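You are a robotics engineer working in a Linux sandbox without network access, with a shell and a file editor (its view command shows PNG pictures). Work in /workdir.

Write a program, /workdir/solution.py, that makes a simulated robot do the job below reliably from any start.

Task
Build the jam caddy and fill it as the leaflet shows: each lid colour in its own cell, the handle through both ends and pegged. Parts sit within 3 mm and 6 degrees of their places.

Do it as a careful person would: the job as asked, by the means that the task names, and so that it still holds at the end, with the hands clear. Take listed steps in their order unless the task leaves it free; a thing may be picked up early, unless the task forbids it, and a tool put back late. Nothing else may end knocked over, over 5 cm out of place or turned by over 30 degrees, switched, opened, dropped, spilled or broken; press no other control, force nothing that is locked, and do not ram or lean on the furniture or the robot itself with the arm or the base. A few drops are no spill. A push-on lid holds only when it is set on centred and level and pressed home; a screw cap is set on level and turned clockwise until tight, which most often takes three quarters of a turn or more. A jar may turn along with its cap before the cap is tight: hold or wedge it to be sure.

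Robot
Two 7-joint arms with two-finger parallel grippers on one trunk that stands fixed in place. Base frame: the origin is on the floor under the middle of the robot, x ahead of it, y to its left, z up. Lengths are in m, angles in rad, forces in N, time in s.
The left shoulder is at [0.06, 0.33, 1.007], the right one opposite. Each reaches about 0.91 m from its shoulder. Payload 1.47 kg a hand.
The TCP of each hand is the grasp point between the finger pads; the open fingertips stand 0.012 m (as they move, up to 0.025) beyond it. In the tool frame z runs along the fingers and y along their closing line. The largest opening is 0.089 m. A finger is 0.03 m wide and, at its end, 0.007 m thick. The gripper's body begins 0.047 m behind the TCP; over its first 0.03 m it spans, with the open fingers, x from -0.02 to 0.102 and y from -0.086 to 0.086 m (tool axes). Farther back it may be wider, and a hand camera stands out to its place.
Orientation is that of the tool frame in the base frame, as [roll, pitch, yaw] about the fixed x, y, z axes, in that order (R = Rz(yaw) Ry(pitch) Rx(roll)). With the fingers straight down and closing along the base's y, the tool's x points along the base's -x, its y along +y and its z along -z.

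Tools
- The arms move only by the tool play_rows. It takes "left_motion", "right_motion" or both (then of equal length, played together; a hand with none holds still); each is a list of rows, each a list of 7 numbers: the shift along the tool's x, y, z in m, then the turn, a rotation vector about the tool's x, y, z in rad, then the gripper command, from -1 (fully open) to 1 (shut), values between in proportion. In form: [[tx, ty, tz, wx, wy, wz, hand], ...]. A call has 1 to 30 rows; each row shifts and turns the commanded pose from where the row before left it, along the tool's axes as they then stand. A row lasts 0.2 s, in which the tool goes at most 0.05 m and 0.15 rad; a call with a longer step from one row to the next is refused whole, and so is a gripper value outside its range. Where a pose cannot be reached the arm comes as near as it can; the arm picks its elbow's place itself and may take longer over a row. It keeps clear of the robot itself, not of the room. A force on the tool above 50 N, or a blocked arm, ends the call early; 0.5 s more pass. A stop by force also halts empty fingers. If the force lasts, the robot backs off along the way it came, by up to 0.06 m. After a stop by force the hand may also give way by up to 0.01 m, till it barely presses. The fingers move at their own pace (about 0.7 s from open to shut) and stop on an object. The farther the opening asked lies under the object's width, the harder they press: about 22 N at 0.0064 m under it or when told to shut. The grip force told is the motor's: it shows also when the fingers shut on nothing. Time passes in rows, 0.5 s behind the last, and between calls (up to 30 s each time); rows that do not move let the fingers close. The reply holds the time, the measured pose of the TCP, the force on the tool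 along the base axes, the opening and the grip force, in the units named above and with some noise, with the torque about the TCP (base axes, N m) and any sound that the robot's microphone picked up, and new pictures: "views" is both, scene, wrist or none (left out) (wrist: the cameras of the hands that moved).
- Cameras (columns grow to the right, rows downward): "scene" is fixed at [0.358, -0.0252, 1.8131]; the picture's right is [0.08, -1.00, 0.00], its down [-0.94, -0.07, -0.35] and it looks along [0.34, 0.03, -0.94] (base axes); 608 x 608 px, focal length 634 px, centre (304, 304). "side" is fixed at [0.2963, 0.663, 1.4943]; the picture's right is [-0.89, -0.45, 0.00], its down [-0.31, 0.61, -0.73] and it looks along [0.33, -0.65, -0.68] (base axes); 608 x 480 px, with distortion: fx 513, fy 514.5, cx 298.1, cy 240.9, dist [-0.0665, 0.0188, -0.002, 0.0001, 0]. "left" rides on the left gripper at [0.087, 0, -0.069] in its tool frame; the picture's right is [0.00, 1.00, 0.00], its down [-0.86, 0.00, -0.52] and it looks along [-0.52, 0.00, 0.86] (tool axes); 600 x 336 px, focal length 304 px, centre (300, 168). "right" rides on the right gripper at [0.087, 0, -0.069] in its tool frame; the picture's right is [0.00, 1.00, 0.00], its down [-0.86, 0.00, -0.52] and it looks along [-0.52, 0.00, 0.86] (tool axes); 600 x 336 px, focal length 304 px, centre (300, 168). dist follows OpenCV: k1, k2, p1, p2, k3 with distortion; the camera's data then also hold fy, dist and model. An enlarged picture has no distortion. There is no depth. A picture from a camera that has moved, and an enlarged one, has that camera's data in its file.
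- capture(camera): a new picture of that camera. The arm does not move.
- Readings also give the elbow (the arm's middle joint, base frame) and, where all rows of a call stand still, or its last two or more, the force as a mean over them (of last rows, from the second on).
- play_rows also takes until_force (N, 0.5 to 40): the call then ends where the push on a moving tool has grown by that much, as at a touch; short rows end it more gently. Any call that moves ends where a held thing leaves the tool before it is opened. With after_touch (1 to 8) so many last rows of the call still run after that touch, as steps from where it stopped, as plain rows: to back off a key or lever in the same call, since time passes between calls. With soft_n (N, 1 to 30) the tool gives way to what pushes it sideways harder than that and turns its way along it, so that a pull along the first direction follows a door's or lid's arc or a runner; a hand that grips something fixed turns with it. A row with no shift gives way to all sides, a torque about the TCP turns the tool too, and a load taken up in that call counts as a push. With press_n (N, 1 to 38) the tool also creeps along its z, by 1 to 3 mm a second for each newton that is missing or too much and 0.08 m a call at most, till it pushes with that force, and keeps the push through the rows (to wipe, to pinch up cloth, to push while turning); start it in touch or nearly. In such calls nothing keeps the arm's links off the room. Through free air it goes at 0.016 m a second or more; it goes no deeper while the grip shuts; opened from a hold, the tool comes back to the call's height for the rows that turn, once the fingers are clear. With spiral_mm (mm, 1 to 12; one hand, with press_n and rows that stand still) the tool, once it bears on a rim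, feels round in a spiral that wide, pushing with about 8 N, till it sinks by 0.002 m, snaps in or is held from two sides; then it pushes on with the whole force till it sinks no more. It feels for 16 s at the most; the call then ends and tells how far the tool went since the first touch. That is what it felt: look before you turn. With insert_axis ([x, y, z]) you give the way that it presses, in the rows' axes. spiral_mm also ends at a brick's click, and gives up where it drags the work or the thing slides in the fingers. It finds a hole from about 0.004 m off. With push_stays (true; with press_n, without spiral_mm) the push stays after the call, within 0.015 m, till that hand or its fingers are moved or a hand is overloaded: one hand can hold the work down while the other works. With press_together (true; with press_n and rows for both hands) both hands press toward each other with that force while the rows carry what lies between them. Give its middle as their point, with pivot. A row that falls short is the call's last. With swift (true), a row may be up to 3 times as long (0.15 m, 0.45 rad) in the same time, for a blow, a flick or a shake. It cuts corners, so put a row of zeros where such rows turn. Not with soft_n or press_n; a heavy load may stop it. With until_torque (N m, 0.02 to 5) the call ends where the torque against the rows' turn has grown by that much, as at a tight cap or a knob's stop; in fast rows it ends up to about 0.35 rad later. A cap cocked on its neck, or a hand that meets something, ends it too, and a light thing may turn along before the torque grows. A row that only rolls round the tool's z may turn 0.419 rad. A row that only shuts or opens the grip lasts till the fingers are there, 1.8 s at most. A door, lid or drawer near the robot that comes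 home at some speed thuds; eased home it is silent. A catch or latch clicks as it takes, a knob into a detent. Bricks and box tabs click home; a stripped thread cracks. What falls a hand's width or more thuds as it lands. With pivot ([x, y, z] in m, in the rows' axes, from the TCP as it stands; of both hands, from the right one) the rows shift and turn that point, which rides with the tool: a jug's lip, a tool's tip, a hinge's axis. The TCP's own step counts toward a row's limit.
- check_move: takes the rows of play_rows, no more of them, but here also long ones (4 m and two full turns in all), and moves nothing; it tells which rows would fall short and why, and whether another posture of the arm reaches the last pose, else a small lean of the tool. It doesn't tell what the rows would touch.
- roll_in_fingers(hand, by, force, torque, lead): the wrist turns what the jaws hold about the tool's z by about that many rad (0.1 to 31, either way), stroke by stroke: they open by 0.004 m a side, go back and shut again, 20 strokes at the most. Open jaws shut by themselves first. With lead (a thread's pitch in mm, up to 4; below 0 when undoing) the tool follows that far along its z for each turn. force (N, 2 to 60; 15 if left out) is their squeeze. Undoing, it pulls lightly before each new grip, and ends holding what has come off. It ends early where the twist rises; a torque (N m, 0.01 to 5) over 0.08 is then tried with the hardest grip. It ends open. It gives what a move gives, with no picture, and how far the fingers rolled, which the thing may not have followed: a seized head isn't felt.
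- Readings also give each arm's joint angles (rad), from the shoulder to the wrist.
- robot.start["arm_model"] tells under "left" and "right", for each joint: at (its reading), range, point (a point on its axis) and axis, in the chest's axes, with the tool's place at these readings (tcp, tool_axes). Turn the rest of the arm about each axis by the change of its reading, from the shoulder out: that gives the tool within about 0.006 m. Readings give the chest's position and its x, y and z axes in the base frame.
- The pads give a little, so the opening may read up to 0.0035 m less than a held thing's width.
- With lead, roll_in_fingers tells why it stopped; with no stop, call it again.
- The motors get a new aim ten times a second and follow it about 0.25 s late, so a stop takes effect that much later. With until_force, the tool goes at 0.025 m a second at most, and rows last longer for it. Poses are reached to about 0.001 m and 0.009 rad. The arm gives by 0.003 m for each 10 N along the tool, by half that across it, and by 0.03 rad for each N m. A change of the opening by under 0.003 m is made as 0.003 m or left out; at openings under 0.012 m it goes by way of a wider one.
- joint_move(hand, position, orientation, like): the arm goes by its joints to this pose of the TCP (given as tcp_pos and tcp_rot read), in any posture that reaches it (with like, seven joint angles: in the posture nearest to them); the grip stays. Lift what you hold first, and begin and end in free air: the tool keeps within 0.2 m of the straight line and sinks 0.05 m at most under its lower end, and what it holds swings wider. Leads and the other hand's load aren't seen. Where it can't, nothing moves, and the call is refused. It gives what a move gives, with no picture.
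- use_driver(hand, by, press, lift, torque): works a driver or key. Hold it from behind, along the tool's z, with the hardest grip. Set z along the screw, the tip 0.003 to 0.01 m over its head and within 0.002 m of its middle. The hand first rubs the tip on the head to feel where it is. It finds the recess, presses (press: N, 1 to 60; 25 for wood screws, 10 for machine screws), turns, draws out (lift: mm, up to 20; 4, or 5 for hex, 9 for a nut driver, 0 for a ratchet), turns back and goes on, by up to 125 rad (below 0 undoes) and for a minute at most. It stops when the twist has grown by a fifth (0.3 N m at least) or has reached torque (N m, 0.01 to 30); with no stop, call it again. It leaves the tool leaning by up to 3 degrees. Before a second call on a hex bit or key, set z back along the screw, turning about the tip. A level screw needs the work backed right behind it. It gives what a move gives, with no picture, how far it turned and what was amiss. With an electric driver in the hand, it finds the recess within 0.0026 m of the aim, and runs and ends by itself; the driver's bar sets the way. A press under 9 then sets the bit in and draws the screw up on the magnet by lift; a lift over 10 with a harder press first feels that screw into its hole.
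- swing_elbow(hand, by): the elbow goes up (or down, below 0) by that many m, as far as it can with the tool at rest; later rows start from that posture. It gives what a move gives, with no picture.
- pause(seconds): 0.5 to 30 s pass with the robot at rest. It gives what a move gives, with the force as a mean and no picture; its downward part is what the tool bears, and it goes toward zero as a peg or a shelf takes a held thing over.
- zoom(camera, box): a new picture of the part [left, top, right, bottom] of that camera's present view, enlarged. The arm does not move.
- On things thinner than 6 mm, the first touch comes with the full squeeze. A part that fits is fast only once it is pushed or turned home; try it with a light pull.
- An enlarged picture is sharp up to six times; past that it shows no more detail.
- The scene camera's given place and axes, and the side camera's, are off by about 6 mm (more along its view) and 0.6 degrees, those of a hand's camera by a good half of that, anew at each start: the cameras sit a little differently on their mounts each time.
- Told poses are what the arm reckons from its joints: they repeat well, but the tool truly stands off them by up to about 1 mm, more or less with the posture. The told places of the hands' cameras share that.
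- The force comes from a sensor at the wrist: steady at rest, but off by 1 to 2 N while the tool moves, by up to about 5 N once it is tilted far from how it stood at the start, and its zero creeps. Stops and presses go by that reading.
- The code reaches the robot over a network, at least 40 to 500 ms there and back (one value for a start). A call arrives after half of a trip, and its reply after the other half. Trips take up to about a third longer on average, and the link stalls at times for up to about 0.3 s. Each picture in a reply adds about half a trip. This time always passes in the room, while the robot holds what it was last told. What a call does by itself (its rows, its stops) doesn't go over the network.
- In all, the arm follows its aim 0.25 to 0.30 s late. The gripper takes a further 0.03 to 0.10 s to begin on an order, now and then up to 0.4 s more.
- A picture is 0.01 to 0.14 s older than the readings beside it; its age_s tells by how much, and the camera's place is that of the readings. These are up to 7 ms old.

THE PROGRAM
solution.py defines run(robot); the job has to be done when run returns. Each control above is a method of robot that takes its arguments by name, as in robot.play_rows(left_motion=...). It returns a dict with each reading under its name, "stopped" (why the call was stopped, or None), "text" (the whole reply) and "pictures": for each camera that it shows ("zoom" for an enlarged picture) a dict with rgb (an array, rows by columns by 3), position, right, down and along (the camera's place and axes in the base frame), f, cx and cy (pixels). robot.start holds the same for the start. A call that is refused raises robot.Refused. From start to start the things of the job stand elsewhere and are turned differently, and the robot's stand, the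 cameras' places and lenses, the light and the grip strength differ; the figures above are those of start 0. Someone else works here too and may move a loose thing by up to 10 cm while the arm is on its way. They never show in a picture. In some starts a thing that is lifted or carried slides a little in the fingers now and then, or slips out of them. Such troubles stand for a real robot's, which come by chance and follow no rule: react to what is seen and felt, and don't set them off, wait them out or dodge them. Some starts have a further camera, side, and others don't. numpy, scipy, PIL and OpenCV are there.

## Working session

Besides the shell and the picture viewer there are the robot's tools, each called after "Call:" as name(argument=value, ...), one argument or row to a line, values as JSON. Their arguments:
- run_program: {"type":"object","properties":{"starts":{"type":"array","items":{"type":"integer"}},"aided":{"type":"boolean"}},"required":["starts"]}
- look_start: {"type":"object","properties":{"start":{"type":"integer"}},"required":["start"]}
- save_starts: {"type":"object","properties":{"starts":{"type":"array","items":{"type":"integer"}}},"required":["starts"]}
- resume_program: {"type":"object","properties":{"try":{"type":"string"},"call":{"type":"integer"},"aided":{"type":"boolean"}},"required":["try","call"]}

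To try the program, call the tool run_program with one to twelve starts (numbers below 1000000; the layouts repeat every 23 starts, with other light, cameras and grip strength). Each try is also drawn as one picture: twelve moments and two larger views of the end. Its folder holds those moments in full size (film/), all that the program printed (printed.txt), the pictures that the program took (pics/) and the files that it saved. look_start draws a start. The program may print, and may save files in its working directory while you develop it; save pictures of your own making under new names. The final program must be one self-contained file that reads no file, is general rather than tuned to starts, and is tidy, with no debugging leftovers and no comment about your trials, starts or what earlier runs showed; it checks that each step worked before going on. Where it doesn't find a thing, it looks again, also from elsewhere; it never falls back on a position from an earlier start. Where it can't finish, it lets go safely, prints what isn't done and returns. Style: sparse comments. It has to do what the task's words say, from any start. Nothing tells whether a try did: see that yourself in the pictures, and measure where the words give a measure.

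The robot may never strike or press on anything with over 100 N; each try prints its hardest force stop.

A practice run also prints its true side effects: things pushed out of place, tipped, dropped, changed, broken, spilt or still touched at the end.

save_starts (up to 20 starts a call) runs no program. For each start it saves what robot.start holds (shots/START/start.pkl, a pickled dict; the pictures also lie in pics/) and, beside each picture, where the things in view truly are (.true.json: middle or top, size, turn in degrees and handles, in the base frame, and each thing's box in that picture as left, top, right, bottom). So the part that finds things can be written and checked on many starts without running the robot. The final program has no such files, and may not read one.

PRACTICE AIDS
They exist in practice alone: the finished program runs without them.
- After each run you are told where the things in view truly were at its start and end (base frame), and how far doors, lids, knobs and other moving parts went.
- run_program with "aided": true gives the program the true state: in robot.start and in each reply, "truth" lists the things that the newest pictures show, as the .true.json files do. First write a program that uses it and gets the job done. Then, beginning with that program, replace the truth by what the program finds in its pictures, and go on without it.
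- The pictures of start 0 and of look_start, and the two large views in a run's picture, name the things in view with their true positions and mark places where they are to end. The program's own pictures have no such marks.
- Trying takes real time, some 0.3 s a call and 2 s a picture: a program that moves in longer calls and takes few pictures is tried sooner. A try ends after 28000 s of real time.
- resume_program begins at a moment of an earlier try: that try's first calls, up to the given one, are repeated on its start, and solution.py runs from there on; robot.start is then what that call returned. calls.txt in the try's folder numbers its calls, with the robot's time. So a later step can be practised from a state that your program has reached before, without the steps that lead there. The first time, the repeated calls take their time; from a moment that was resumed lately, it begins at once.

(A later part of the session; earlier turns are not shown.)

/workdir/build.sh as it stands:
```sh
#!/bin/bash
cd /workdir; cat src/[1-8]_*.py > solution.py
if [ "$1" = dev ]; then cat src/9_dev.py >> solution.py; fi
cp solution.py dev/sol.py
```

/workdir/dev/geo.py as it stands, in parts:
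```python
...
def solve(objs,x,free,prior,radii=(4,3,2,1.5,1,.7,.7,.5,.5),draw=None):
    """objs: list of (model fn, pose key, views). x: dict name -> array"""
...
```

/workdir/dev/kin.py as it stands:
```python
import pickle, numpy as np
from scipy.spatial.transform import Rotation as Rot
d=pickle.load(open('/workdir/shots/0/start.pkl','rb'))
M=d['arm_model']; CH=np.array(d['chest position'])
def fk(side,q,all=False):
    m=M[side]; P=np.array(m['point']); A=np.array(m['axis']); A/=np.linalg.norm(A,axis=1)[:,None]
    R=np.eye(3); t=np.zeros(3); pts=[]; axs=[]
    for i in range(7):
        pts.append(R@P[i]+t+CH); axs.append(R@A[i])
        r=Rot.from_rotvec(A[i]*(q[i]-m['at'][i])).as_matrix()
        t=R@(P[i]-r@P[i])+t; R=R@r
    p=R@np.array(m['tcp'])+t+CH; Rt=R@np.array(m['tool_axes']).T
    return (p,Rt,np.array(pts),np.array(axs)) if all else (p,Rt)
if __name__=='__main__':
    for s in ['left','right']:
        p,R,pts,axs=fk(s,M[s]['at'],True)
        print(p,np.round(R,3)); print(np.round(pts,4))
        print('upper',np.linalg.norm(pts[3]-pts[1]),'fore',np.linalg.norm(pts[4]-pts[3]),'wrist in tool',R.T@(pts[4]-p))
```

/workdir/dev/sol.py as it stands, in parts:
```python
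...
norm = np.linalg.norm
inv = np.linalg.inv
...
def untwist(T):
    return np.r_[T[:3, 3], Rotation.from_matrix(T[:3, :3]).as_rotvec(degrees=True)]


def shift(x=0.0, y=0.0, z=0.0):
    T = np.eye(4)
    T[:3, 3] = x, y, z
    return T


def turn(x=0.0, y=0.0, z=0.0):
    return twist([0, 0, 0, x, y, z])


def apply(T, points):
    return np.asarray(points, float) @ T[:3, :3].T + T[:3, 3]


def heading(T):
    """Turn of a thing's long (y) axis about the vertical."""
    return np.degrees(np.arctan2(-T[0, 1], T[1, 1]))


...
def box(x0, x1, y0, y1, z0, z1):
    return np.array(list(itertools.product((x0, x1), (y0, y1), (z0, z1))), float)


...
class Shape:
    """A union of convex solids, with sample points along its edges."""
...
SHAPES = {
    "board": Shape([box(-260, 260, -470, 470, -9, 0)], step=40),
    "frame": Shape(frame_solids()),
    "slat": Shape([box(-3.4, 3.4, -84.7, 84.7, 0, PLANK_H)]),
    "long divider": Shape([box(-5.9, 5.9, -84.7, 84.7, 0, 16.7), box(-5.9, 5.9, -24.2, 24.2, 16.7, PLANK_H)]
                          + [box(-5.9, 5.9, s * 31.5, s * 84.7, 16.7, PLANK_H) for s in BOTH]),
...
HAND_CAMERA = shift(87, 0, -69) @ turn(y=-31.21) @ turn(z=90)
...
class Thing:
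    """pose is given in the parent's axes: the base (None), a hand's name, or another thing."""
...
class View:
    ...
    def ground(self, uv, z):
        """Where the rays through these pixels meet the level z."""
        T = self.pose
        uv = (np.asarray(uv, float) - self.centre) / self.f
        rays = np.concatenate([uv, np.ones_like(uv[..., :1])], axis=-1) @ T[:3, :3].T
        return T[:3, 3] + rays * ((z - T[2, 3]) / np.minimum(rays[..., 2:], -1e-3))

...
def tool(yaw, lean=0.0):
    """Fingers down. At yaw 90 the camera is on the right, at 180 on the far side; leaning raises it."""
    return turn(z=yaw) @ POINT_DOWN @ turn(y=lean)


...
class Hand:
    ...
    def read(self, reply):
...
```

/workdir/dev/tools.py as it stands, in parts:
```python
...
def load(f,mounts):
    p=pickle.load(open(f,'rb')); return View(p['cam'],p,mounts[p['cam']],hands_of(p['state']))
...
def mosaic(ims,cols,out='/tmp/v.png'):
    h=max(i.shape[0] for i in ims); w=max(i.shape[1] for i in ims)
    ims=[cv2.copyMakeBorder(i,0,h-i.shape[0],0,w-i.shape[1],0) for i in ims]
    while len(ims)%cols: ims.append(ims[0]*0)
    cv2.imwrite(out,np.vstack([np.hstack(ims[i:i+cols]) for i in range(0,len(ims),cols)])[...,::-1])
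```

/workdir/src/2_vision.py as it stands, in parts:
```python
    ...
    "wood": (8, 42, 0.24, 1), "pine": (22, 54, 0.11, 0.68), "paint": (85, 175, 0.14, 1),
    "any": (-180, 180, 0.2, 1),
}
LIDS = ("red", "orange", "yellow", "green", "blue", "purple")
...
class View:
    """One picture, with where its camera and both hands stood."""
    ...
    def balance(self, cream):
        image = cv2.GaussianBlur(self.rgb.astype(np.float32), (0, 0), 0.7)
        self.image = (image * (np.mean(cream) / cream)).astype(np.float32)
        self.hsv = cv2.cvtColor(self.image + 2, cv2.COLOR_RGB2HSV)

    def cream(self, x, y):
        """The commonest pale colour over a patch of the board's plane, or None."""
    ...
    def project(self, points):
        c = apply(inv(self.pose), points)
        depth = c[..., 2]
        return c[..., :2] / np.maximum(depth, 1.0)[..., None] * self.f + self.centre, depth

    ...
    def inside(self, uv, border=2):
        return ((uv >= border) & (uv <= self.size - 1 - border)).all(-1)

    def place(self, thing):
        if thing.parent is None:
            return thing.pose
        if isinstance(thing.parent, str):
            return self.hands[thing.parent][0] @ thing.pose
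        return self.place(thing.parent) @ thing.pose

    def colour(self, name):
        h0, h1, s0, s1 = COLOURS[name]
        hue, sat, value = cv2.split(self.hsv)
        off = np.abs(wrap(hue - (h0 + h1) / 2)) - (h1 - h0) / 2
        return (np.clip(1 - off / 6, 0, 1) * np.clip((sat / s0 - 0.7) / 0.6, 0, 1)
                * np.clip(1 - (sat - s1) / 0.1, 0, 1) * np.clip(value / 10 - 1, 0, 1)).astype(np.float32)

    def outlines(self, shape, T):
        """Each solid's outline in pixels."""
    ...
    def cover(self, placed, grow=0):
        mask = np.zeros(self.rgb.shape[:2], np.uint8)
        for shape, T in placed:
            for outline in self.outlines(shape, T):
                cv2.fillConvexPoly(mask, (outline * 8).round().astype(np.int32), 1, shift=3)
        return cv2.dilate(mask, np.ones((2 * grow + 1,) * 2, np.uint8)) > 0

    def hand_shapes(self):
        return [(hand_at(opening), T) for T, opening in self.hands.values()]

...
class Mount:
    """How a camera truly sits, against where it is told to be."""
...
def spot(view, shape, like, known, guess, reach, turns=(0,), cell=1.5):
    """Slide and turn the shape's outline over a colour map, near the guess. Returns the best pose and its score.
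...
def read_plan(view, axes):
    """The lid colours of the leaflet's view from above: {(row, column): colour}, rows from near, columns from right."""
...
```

```bash
cd /workdir; ls runs; grep -l -i "block" runs/*/printed.txt; grep -i -B3 -A3 "block" runs/*/printed.txt | cut -c1-330 | head -40; cat runs/009_start1/calls.txt
```

```text
002_start0
004_start0
005_start0
006_start0
007_start0
008_start0
009_start1
009_start12
009_start17
009_start5
009_start8
009_start9
runs/004_start0/printed.txt
runs/004_start0/printed.txt:go right [ 0.42 -0.35  1.05] err [-5.2 48.7 15.7] rot [-0.32  0.11  0.32] F [0.1, 0.0, 0.3] w 0.0887 j [1.025, -0.59, -0.702, 2.145, -0.374, 1.482, -2.698] stop stopped in row 4 (right hand): the arm was blocked; the commanded pose is now the measured one
runs/004_start0/printed.txt-go left [0.55 0.12 0.95] err [ 0.3 -1.6  1.5] rot [-0.03 -0.11  0.03] F [0.0, -0.1, 0.0] w 0.0887 j [0.705, 0.237, -0.33, 1.805, 0.084, 1.112, -2.794] stop None
runs/004_start0/printed.txt-clock: 5.0
runs/004_start0/printed.txt-left_tcp_pos: [0.5503, 0.1184, 0.9515]
1 2.7 s joint_move
2 5.4 s joint_move
3 5.5 s capture
4 5.6 s zoom
5 5.7 s zoom
6 5.8 s zoom
```

View /workdir/runs/009_start1/film.png

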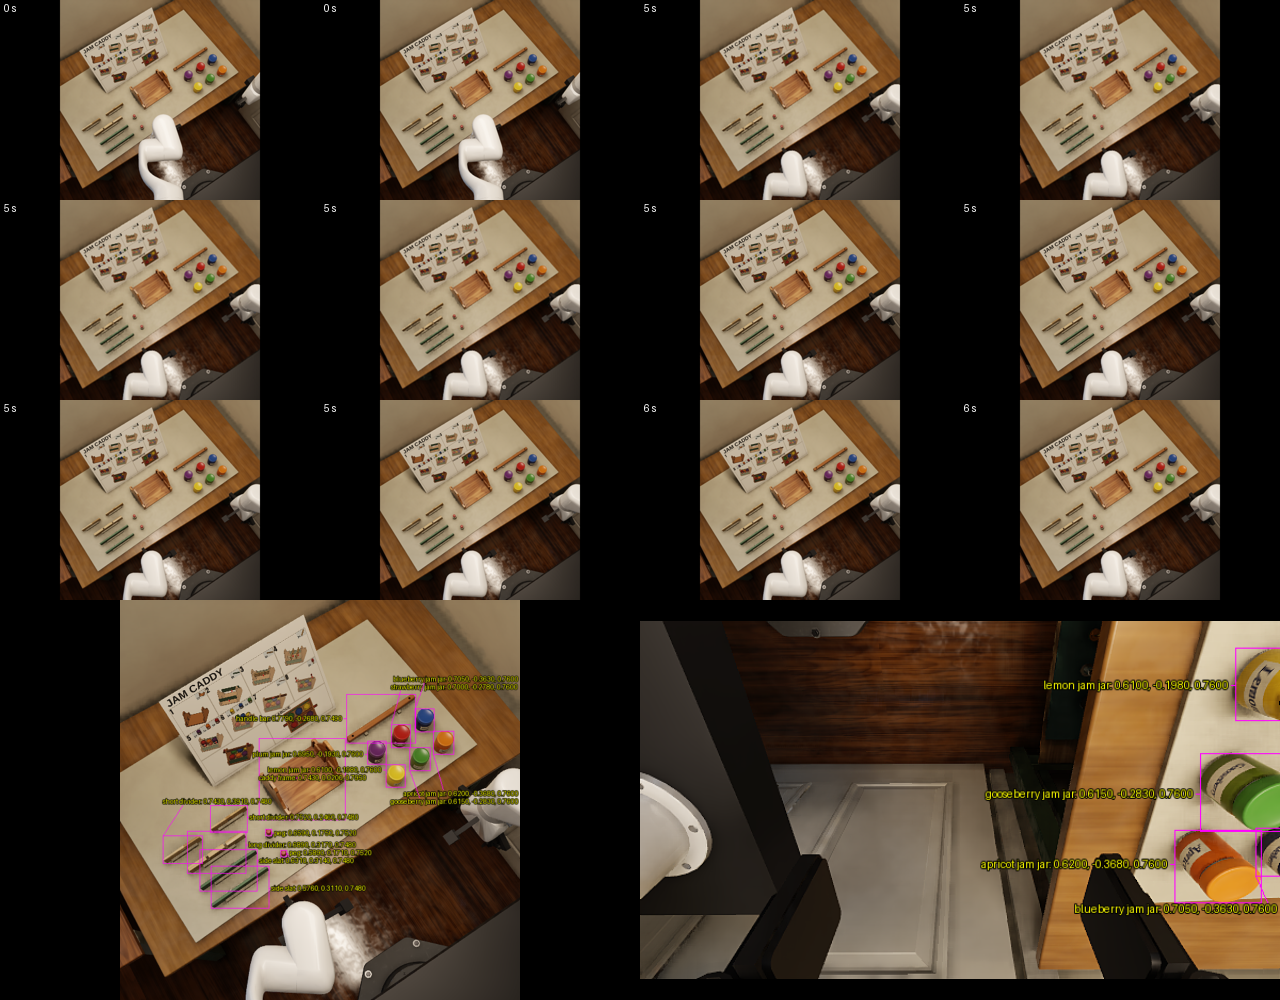

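```bash
cd /workdir/dev && python - <<'E'
from kin import *
import re,json,glob
np.set_printoptions(precision=0,suppress=True,linewidth=150)
def info(side,q):
    p,R,pts,axs=fk(side,np.array(q),True); S,E,W=pts[1],pts[3],pts[4]
    u=(W-S)/np.linalg.norm(W-S); e=E-S; e-=u*(e@u); z=np.array([0,0,1.])-u*u[2]; z/=np.linalg.norm(z)
    return f"{side} tcp {p*1000} W {W*1000} E {E*1000} swivel {np.degrees(np.arctan2(np.cross(z,e)@u,z@e)):.0f} j3 {q[2]}"
print(info('right',[1.011,-0.571,-0.644,2.571,-0.377,1.075,-0.935]))
print(info('right',[1.025, -0.59, -0.702, 2.145, -0.374, 1.482, -2.698]))
for f in ['../runs/006_start0/printed.txt','../runs/007_start0/printed.txt']:
    for l in open(f):
        m=re.match(r'go (\w+) .* j (\[.*?\])',l)
        if m: print(info(m[1],eval(m[2])))
for i in range(20):
    t=json.load(open(glob.glob(f'../shots/{i}/pics/*scene*.true.json')[0]))
    t=t if isinstance(t,list) else t.get('things',t)
    c=[a for a in t if 'frame' in a['name']][0]
    x,y=c['middle'][:2]; a=[v for k,v in c.items() if 'turn' in k][0]+90
    print(i,x,y,a,round((y-(x-.02)*np.tan(np.radians(a)))*1000),end=' | ')
E
```

```text
right tcp [ 370. -230.  930.] W [ 309. -275. 1177.] E [  21. -451. 1276.] swivel 23 j3 -0.644
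right tcp [ 415. -301. 1065.] W [ 347. -333. 1312.] E [  22. -458. 1273.] swivel 32 j3 -0.702
left tcp [ 550.  100. 1021.] W [ 546.  -17. 1251.] E [ 267.  172. 1152.] swivel 13 j3 -0.269
left tcp [ 550.  100. 1020.] W [ 545.  -22. 1247.] E [ 266.  164. 1144.] swivel 25 j3 -0.503
left tcp [600. 289. 860.] W [ 524.  282. 1106.] E [ 208.  272. 1259.] swivel 11 j3 -0.51
left tcp [600. 281. 795.] W [ 525.  272. 1042.] E [ 234.  261. 1239.] swivel 12 j3 -0.443
left tcp [599. 282. 775.] W [ 525.  271. 1022.] E [ 243.  258. 1231.] swivel 12 j3 -0.421
left tcp [599. 282. 775.] W [ 525.  271. 1022.] E [ 243.  258. 1231.] swivel 12 j3 -0.421
left tcp [600. 281. 835.] W [ 523.  273. 1082.] E [ 216.  265. 1252.] swivel 12 j3 -0.49
left tcp [599. 282. 815.] W [ 524.  274. 1062.] E [ 225.  264. 1246.] swivel 12 j3 -0.466
left tcp [602. 282. 787.] W [ 527.  272. 1033.] E [ 239.  259. 1234.] swivel 13 j3 -0.438
left tcp [601. 281. 806.] W [ 525.  272. 1053.] E [ 230.  262. 1242.] swivel 12 j3 -0.45
left tcp [600. 282. 775.] W [ 525.  273. 1022.] E [ 243.  260. 1231.] swivel 12 j3 -0.412
left tcp [600. 280. 835.] W [ 523.  274. 1082.] E [ 217.  270. 1253.] swivel 11 j3 -0.45
left tcp [549. 200. 789.] W [ 473.  206. 1036.] E [ 203.  249. 1256.] swivel 9 j3 -0.384
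left tcp [558. 200. 756.] W [ 482.  203. 1003.] E [ 224.  237. 1238.] swivel 10 j3 -0.367Traceback (most recent call last):
  File "<stdin>", line 18, in <module>
KeyError: 'middle'
```

```bash
cd /workdir/dev && cat > ik.py <<'E'
from kin import fk,M
from sol import *
np.set_printoptions(precision=2,suppress=True,linewidth=170)
def ik(side,T,j3=-0.6,q0=None):
    sg=1 if side=='left' else -1
    w=apply(T,(0,0,-247))-np.array([60,330*sg,1007]); b=np.degrees(np.arctan2(w[1],w[0]))
    q=np.array([-np.radians(b)*sg-j3,0.,j3,1.8,0,1.3,np.radians(heading(T)%360-180-b)*sg]) if q0 is None else q0.copy()
    for it in range(80):
        p,R,pts,axs=fk(side,q,True)
        e=np.r_[T[:3,3]/1000-p,Rotation.from_matrix(T[:3,:3]@R.T).as_rotvec()*.3]
        J=np.vstack([np.cross(axs,p-pts).T,axs.T*.3]); J[:,2]=0
        q+=np.clip(J.T@np.linalg.solve(J@J.T+1e-4*np.eye(6),e),-.3,.3)
    return q,pts[3]*1000,pts[4]*1000,norm(e)*1000
def aimcam(eye,target,yaw):
    along=(np.array(target)-eye); along=along/norm(along)
    y=turn(z=yaw)[:3,1]; right=y-along*(y@along); right/=norm(right)
    C=shift(*eye); C[:3,:3]=np.c_[right,np.cross(along,right),along]
    return C@inv(HAND_CAMERA)
if __name__=='__main__':
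    for p in [(370,-230,930),(400,-150,850),(400,-100,850),(420,-170,830),(380,-100,830),(380,-50,830)]:
        for j3 in (-.6,-.8): print(p,j3,*ik('right',shift(*p)@tool(270),j3))
    for y0 in (-77,61):
      for az in (35,55):
        for yaw in (-90,-45,60):
            t=np.array([605,y0,780.]); eye=t+330*np.array([-np.cos(np.radians(az))*.74,-np.sin(np.radians(az))*.74,.67])
            T=aimcam(eye,t,yaw); print(y0,az,yaw,T[:3,3],T[:3,2],*ik('right',T))
E
python ik.py; python - <<'E'
import json,glob,numpy as np
for i in range(20):
    t=json.load(open(glob.glob(f'/workdir/shots/{i}/pics/*scene*.true.json')[0]))
    if i==0: print(str(t)[:400])
E
```

```text
(370, -230, 930) -0.6 [ 0.96 -0.55 -0.6   2.57 -0.35  1.06 -0.96] [  17.55 -442.7  1279.24] [ 307.63 -273.34 1176.75] 2.330128807234046e-13
(370, -230, 930) -0.8 [ 1.2  -0.66 -0.8   2.56 -0.51  1.13 -0.82] [  40.13 -484.4  1260.76] [ 314.32 -281.67 1176.75] 2.623010868117891e-13
(400, -150, 850) -0.6 [ 1.08 -0.11 -0.6   2.52 -0.1   0.72 -1.01] [  91.01 -334.99 1303.05] [ 335.68 -190.38 1096.75] 2.7017430894393405e-13
(400, -150, 850) -0.8 [ 1.28 -0.13 -0.8   2.51 -0.14  0.72 -0.97] [  95.48 -343.24 1302.3 ] [ 337.18 -192.68 1096.75] 1.9170871477544743e-13
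(400, -100, 850) -0.6 [ 1.19 -0.02 -0.6   2.43 -0.01  0.73 -0.97] [ 101.85 -305.03 1300.7 ] [ 337.57 -143.25 1096.75] 2.1640465272923422e-13
(400, -100, 850) -0.8 [ 1.39 -0.02 -0.8   2.43 -0.02  0.73 -0.96] [ 102.61 -306.16 1300.69] [ 337.79 -143.58 1096.75] 2.020516646229324e-13
(420, -170, 830) -0.6 [ 1.02 -0.02 -0.6   2.5  -0.02  0.66 -1.14] [ 104.95 -313.84 1300.86] [ 351.06 -201.86 1076.75] 2.2325875824223806e-13
(420, -170, 830) -0.8 [ 1.22 -0.02 -0.8   2.5  -0.03  0.66 -1.13] [ 105.66 -315.43 1300.84] [ 351.29 -202.35 1076.75] 2.3891248551351153e-13
(380, -100, 830) -0.6 [ 1.22 -0.02 -0.6   2.5  -0.02  0.66 -0.93] [ 100.77 -304.92 1300.84] [ 318.98 -145.22 1076.75] 4.5091054489511156e-13
(380, -100, 830) -0.8 [ 1.42 -0.02 -0.8   2.5  -0.03  0.66 -0.93] [ 101.76 -306.29 1300.82] [ 319.29 -145.65 1076.75] 2.7041558220612067e-13
(380, -50, 830) -0.6 [ 1.32  0.09 -0.6   2.39  0.08  0.68 -0.91] [ 106.15 -269.82 1294.9 ] [ 319.95  -96.5  1076.75] 2.5176422593267365e-13
(380, -50, 830) -0.8 [ 1.52  0.11 -0.8   2.39  0.12  0.68 -0.94] [ 101.17 -264.08 1294.4 ] [ 318.55  -94.64 1076.75] 1.4542652140319845e-13
-77 35 -90 [ 468.17 -205.46  910.55] [ 0.52  0.8  -0.3 ] [ 0.47 -0.12 -0.6   2.72  1.78  1.03 -3.19] [  79.26 -353.54 1303.15] [ 318.87 -366.19 1046.71] 4.3492661929099567e-13
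-77 35 -45 [ 495.02 -199.65  938.51] [ 0.16  0.72 -0.67] [ 0.59 -0.1  -0.6   2.39  1.02  0.94 -3.37] [  89.06 -346.38 1302.84] [ 394.83 -340.66 1130.21] 2.6782151054634695e-13
-77 35 60 [ 481.83 -149.15  958.58] [ 0.34  0.05 -0.94] [ 1.06 -0.28 -0.6   2.41 -0.43  0.67  3.04] [  66.78 -378.38 1300.67] [ 346.69 -211.7  1169.5 ] 3.594342802313445e-13
-77 55 -90 [ 509.19 -242.49  905.3 ] [ 0.36  0.9  -0.23] [ 0.26  0.24 -0.6   2.42  1.57  1.46 -2.94] [ 175.12 -329.57 1281.59] [ 389.38 -437.34 1025.05] 9.996993181902413e-14
-77 55 -45 [ 536.04 -240.67  923.95] [ 0.    0.88 -0.48] [ 0.3   0.35 -0.6   2.04  1.18  1.53 -3.37] [ 203.05 -316.6  1267.79] [ 484.65 -430.34 1091.43] 4.750252594275516e-13
-77 55 60 [ 522.19 -191.31  959.84] [ 0.19  0.22 -0.96] [ 0.85 -0.13 -0.6   2.26  0.14  0.75  2.29] [  86.03 -345.43 1303.17] [ 401.9  -254.74 1179.34] 3.8976033145057553e-13
61 35 -90 [468.17 -67.46 910.55] [ 0.52  0.8  -0.3 ] [ 1.19 -0.49 -0.6   3.    0.66 -0.01 -1.77] [  82.91 -413.47 1291.85] [ 227.6  -147.8  1113.46] 185.58173156337688
61 35 -45 [495.02 -61.65 938.51] [ 0.16  0.72 -0.67] [ 0.96 -0.02 -0.6   2.33  1.23  0.71 -3.25] [ 106.52 -315.46 1300.7 ] [ 390.21 -207.11 1124.31] 2.1020174247772104e-13
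61 35 60 [481.83 -11.15 958.58] [ 0.34  0.05 -0.94] [ 1.3   0.02 -0.6   2.15 -0.27  0.7   3.17] [ 102.07 -290.01 1299.01] [ 353.71  -80.73 1171.66] 3.835762202241923e-13
61 55 -90 [ 509.19 -104.49  905.3 ] [ 0.36  0.9  -0.23] [ 0.68  0.19 -0.6   2.48  1.92  1.24 -2.95] [ 155.17 -291.54 1286.48] [ 389.79 -299.45 1025.28] 2.776512291058284e-13
61 55 -45 [ 536.04 -102.67  923.95] [ 0.    0.88 -0.48] [ 0.63  0.31 -0.6   2.11  1.37  1.31 -3.27] [ 182.31 -277.76 1273.39] [ 479.42 -294.76 1086.93] 2.3562393329352593e-13
61 55 60 [522.19 -53.31 959.84] [ 0.19  0.22 -0.96] [ 1.1   0.07 -0.6   2.09  0.2   0.73  2.51] [ 114.99 -287.43 1296.49] [ 406.52 -132.56 1176.65] 3.6857224866474293e-13
{'time_s': 0.0, 'things': [{'name': 'caddy frame', 'centre': [0.746, 0.0, 0.795], 'size': [0.187, 0.141, 0.128], 'yaw': -91.0, 'tilt': 0, 'foot_top_z': [0.731, 0.858], 'box': [252, 255, 368, 346]}, {'name': 'side slat', 'centre': [0.6, 0.302, 0.748], 'size': [0.17, 0.007, 0.034], 'yaw': -91.0, 'tilt': 0, 'foot_top_z': [0.731, 0.765], 'box': [77, 361, 180, 377]}, {'name': 'side slat', 'centre': [0.
```

```bash
cd /workdir && python - <<'E'
p='src/2_vision.py'; s=open(p).read()
s=s.replace('''    "any": (-180, 180, 0.2, 1),''','''    "cream": (-180, 180, 0, 0.16),''')
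s=s.replace("np.clip((sat / s0 - 0.7) / 0.6, 0, 1)","np.clip(0.5 + (sat - s0) / (0.6 * s0 + 1e-6), 0, 1)")
open(p,'w').write(s)
E
cat > src/4_world.py <<'E'
# ---------------------------------------------------------------- what stands where

PARTS = ([("frame", "wood"), ("handle", "wood")] + [("jar", colour) for colour in LIDS]
         + 2 * [("slat", "paint")] + [("long divider", "pine")] + 2 * [("short divider", "pine")]
         + 2 * [("peg", "red")])
MARKS = {"jar": Shape(SHAPES["jar"].solids[1:]), "peg": Shape(SHAPES["peg"].solids[1:])}
RESTING = {"handle": 10.0, "peg": 1.0}
FOUND = 0.4


def match(view, thing, world, guesses, reach, turns, cell=1.5):
    """The pose near any of the guesses at which the thing's colour shows best, and its score."""
    taken = [(o.shape, view.place(o)) for o in world if o is not thing and o.colour]
    known = ~(view.cover(taken, 2) | view.cover(view.hand_shapes(), 5))
    like, shape = view.colour(thing.colour), MARKS.get(thing.kind, thing.shape)
    turns = (0,) if thing.kind in MARKS else turns
    return max((spot(view, shape, like, known, guess, reach, turns, cell) for guess in guesses),
               key=lambda found: found[1], default=(thing.pose, 0.0))


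def search(views, thing, world, board):
    """Look for the thing all over the near part of the board. Returns its pose and score."""
    best = thing.pose, 0.0
    tiles = [board.pose @ shift(x, y, RESTING.get(thing.kind, 0)) for x in (-190, -50) for y in range(-420, 421, 140)]
    for turns in ((0,), range(-90, 90, 10)):
        for view in views:
            guesses = [T for T in tiles if view.inside(view.project(T[:3, 3])[0], -20)]
            pose, _ = match(view, thing, world, guesses, 80, turns, 2.0)
            best = max(best, match(view, thing, world, [pose], 12, np.arange(-6, 7, 1.5)), key=lambda b: b[1])
        if best[1] > 1.3 * FOUND:
            break
    return best


E
./build.sh; cd dev; cat > t3.py <<'E'
from tools import *
import json,glob,time
NAMES={'strawberry':'red','apricot':'orange','plum':'purple','gooseberry':'green','blueberry':'blue','lemon':'yellow'}
def truth(i):
    out=[]
    for f in glob.glob(f'/workdir/shots/{i}/pics/*.true.json'): out+=json.load(open(f))['things']
    return out
def near(T,t):
    c=[a for a in T if (t.kind=='jar' and NAMES.get(a['name'].split()[0])==t.colour) or (t.kind!='jar' and t.kind in a['name'])]
    d=[t.pose[:2,3]-np.array(a['centre'][:2])*1000 for a in c]
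    return min(d,key=norm) if d else np.array([np.nan]*2)
if __name__=='__main__':
  ims=[]
  for i in (1,5,8,9,12,17):
    d=pickle.load(open(f'../runs/009_start{i}/park.pkl','rb')); m=Mount(); t0=time.time()
    V={k:View('scene',p,m,p['hands']) for k,p in d.items()}
    c=V['all'].cream((560,830),(-430,430))
    for v in V.values(): v.balance(c)
    B=Thing('board',shift(790,0,731),'cream'); B.pose,sc=match(V['all'],B,[],[B.pose],150,np.arange(-8,9,1),3.0); B.colour=None
    W=[]; T=truth(i); line=f'{i} board {untwist(B.pose)[[0,1,5]]} {sc:.2f}'; 
    for kind,col in PARTS:
        t=Thing(kind,np.eye(4),col); t.pose,sc=search([V['all']] if kind=='frame' else [V['left'],V['right']],t,W,B); W.append(t)
        e=near(T,t)
        if kind=='frame': e0=e; line+=f' frame {e} {heading(t.pose):.1f}'
        line+=f' {t.name[:4]} {sc:.2f}/{norm(e-e0):.0f}'
    print(line,f'{time.time()-t0:.1f}s'); print(read_plan(V['leaf'],B.pose))
    for k in ('left','leaf'):
        im=V[k].rgb.copy()
        for t in W+[B]:
            for o in V[k].outlines(t.shape,t.pose): cv2.polylines(im,[o.astype(np.int32)],True,(0,255,255),1)
        ims.append(cv2.resize(im,None,fx=.75,fy=.75))
  mosaic(ims,4)
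E
python t3.py
```

```text
1 board [799.  21.   3.] 0.63 frame [-7.43 -1.62] 3.0 fram 0.91/0 hand 0.86/2 red  0.62/8 oran 0.60/2 yell 0.58/1 gree 0.80/0 blue 0.79/1 purp 0.83/0 slat 0.68/3 slat 0.67/4 long 0.64/3 shor 0.70/3 shor 0.59/4 peg 0.51/2 peg 0.45/2 2.4s
{(0, 0): 'purple', (0, 1): 'orange', (0, 2): 'red', (1, 0): 'yellow', (1, 1): 'blue', (1, 2): 'green'}
5 board [790. -42.  -3.] 0.63 frame [4.07 2.12] -3.0 fram 0.73/0 hand 0.71/3 red  0.74/4 oran 0.69/5 yell 0.74/3 gree 0.75/4 blue 0.85/4 purp 0.82/3 slat 0.69/6 slat 0.69/4 long 0.52/543 shor 0.60/4 shor 0.50/6 peg 0.71/3 peg 0.66/2 4.3s
{(0, 0): 'purple', (0, 1): 'orange', (0, 2): 'red', (1, 0): 'yellow', (1, 1): 'blue', (1, 2): 'green'}
8 board [790. -81.  -3.] 0.62 frame [-1.93 -0.88] -3.0 fram 0.67/0 hand 0.84/1 red  0.69/1 oran 0.63/1 yell 0.63/1 gree 0.79/1 blue 0.85/1 purp 0.86/1 slat 0.74/5 slat 0.76/5 long 0.59/2 shor 0.73/2 shor 0.58/1 peg 0.67/2 peg 0.64/3 1.9s
{(0, 0): 'purple', (0, 1): 'orange', (0, 2): 'red', (1, 0): 'yellow', (1, 1): 'blue', (1, 2): 'green'}
9 board [802. -75.  -2.] 0.50 frame [1.53 0.74] -2.0 fram 0.52/0 hand 0.78/5 red  0.72/4 oran 0.62/5 yell 0.69/4 gree 0.77/5 blue 0.85/5 purp 0.87/3 slat 0.74/5 slat 0.81/9 long 0.55/224 shor 0.62/3 shor 0.54/4 peg 0.61/2 peg 0.60/3 5.7s
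{(0, 0): 'purple', (0, 1): 'orange', (0, 2): 'red', (1, 0): 'yellow', (1, 1): 'blue', (1, 2): 'green'}
12 board [793. -18.  -1.] 0.61 frame [-0.99  2.87] -1.0 fram 0.70/0 hand 0.68/5 red  0.79/6 oran 0.71/8 yell 0.75/4 gree 0.77/6 blue 0.83/6 purp 0.80/4 slat 0.63/2 slat 0.64/3 long 0.54/16 shor 0.59/187 shor 0.55/1 peg 0.59/1 peg 0.55/1 2.1s
{(0, 0): 'purple', (0, 1): 'orange', (0, 2): 'red', (1, 0): 'yellow', (1, 1): 'blue', (1, 2): 'green'}
17 board [772. -51.   0.] 0.43 frame [ 5. 13.] -1.5 fram 0.77/0 hand 0.79/4 red  0.73/4 oran 0.69/5 yell 0.72/4 gree 0.72/4 blue 0.86/4 purp 0.84/3 slat 0.72/3 slat 0.76/4 long 0.48/408 shor 0.62/2 shor 0.46/274 peg 0.71/1 peg 0.73/2 4.5s
{(0, 0): 'purple', (0, 1): 'orange', (0, 2): 'red', (1, 0): 'yellow', (1, 1): 'blue', (1, 2): 'green'}
```

View /tmp/v.png

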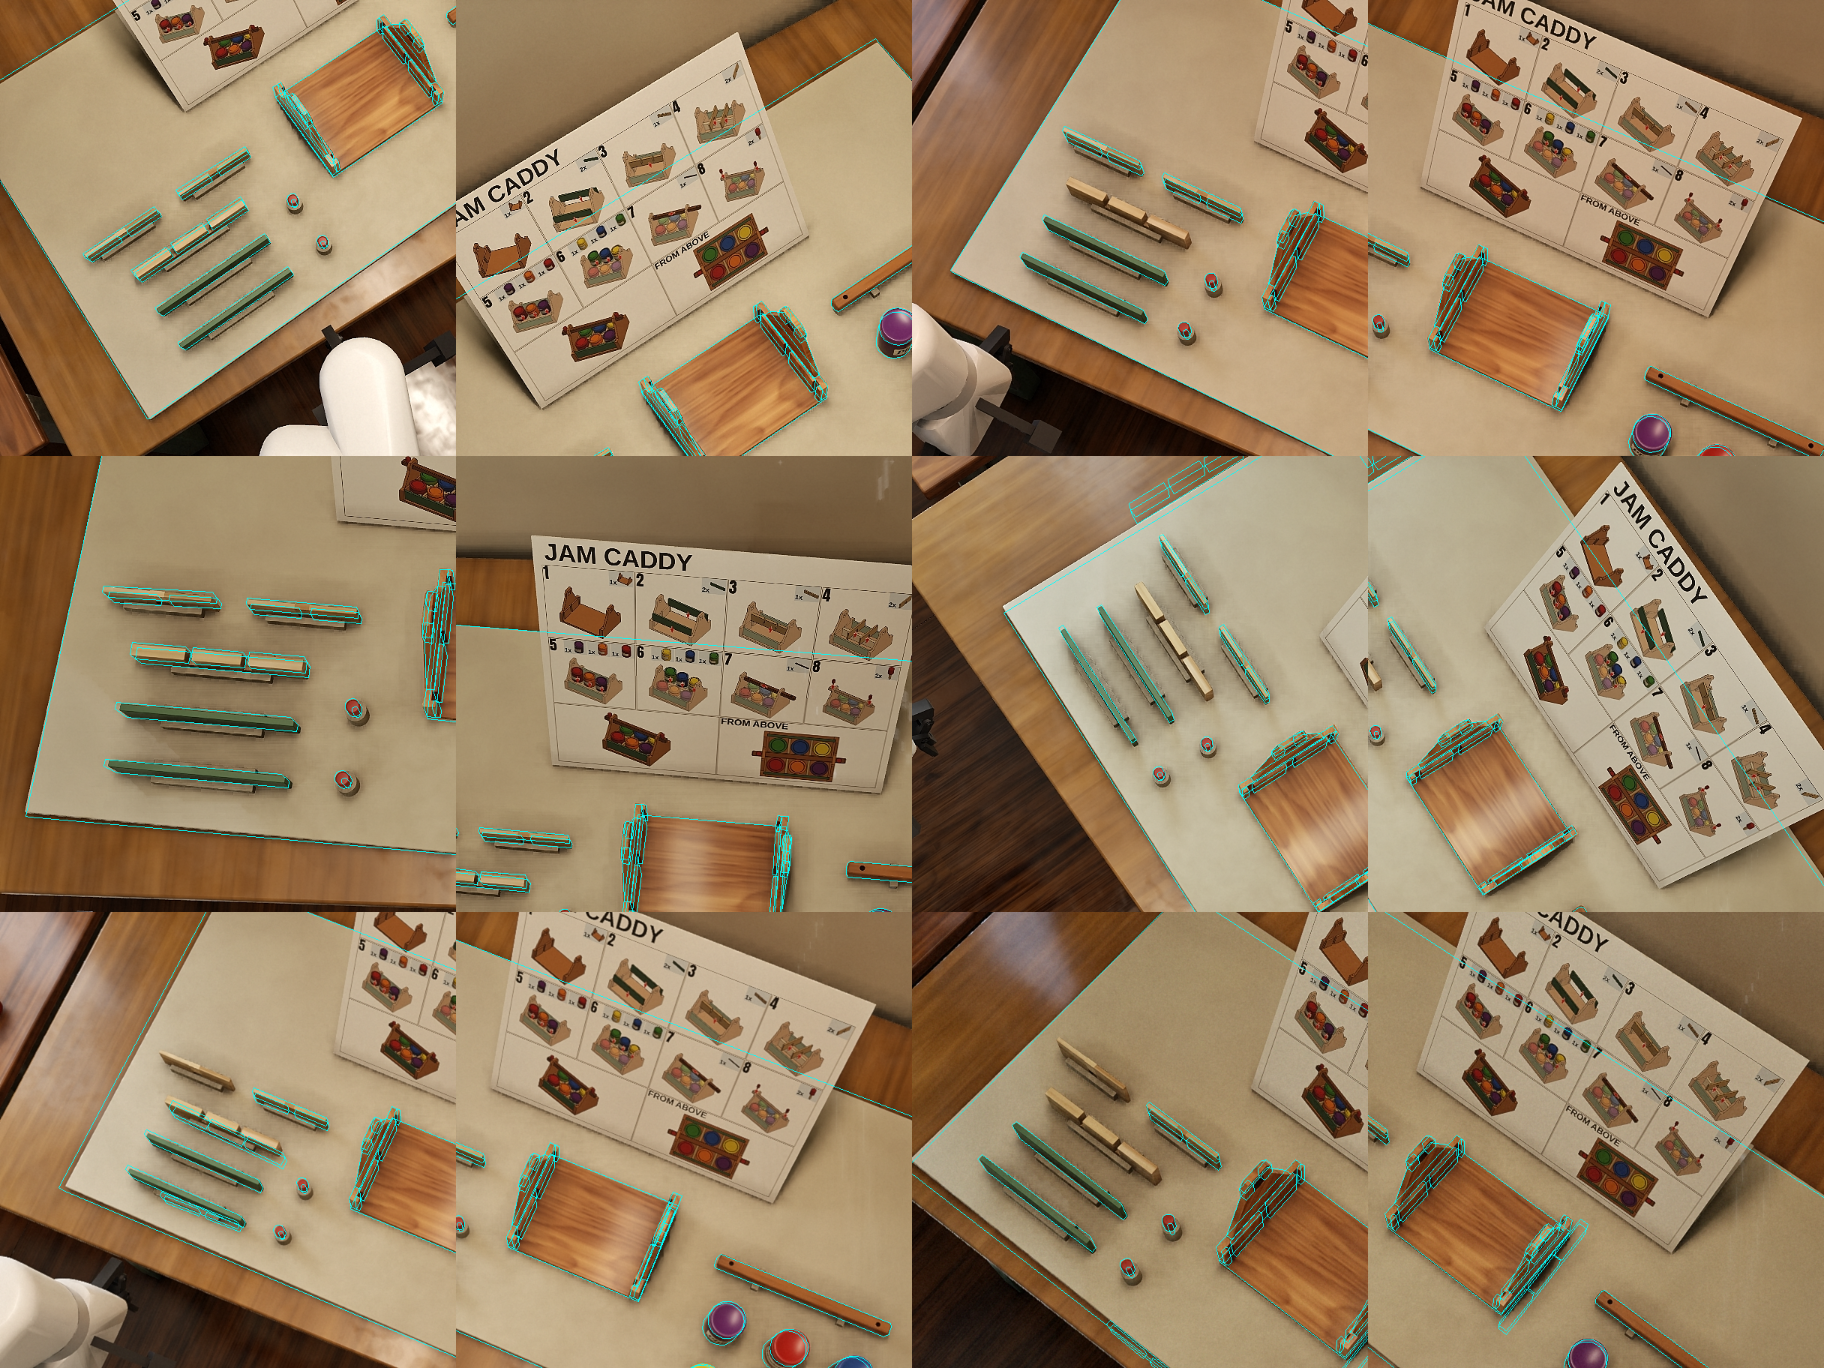

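```bash
cd /workdir/dev; cat > t4.py <<'E'
from tools import *
def local(v):
    small=cv2.resize(v.image,None,fx=.125,fy=.125,interpolation=cv2.INTER_AREA)+2
    h,w=small.shape[:2]; U,Vv=np.meshgrid(np.linspace(-1,1,w),np.linspace(-1,1,h))
    A=np.stack([U*0+1,U,Vv,U*U,U*Vv,Vv*Vv],-1).reshape(-1,6); L=np.log(small).reshape(-1,3)
    G=v.ground(np.dstack([(U+1)/2*v.size[0],(Vv+1)/2*v.size[1]]),731).reshape(-1,3)
    ok=(G[:,0]>500)&(G[:,0]<850)&(abs(G[:,1])<520)&(np.ptp(L,axis=1)<.2)&(L.min(1)>np.log(60))
    wgt=ok*1.
    for s in (.15,.1,.06):
        C=np.linalg.solve(A.T@(A*wgt[:,None])+np.diag([0,1,1,3,3,3])*.3,A.T@(L*wgt[:,None])); r=L-A@C
        wgt=ok/(1+(np.abs(r).max(1)/s)**2)**2
    F=cv2.resize(np.exp(A@C).reshape(h,w,3).astype(np.float32),tuple(v.size))
    return (v.image+2)/F
ims=[]
for i in (5,9,12,17):
    d=pickle.load(open(f'../runs/009_start{i}/park.pkl','rb')); m=Mount()
    V={k:View('scene',p,m,p['hands']) for k,p in d.items()}
    c=V['all'].cream((560,830),(-430,430)); v=V['left']; v.balance(c)
    r=local(v); hsv=cv2.cvtColor(r,cv2.COLOR_RGB2HSV)
    uv=v.project(box(600,800,80,430,731,770))[0]; c=uv.mean(0).astype(int); sl=np.s_[max(0,c[1]-170):c[1]+170,max(0,c[0]-170):c[0]+170]
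    g=lambda a: cv2.cvtColor((np.clip(a,0,1)*255).astype(np.uint8),cv2.COLOR_GRAY2RGB)
    L=np.log(r); 
    ims+=[(np.clip(r*170,0,255)).astype(np.uint8)[sl],g(v.colour('pine'))[sl],g((L[...,0]-L[...,2])*2)[sl],g((L[...,0]-L[...,2]+0.2*L.mean(2))*3)[sl],g(.5+(L[...,0]-2*L[...,1]+L[...,2])*4)[sl]]
mosaic(ims,5)
E
python t4.py
```

```text
(no output)
```

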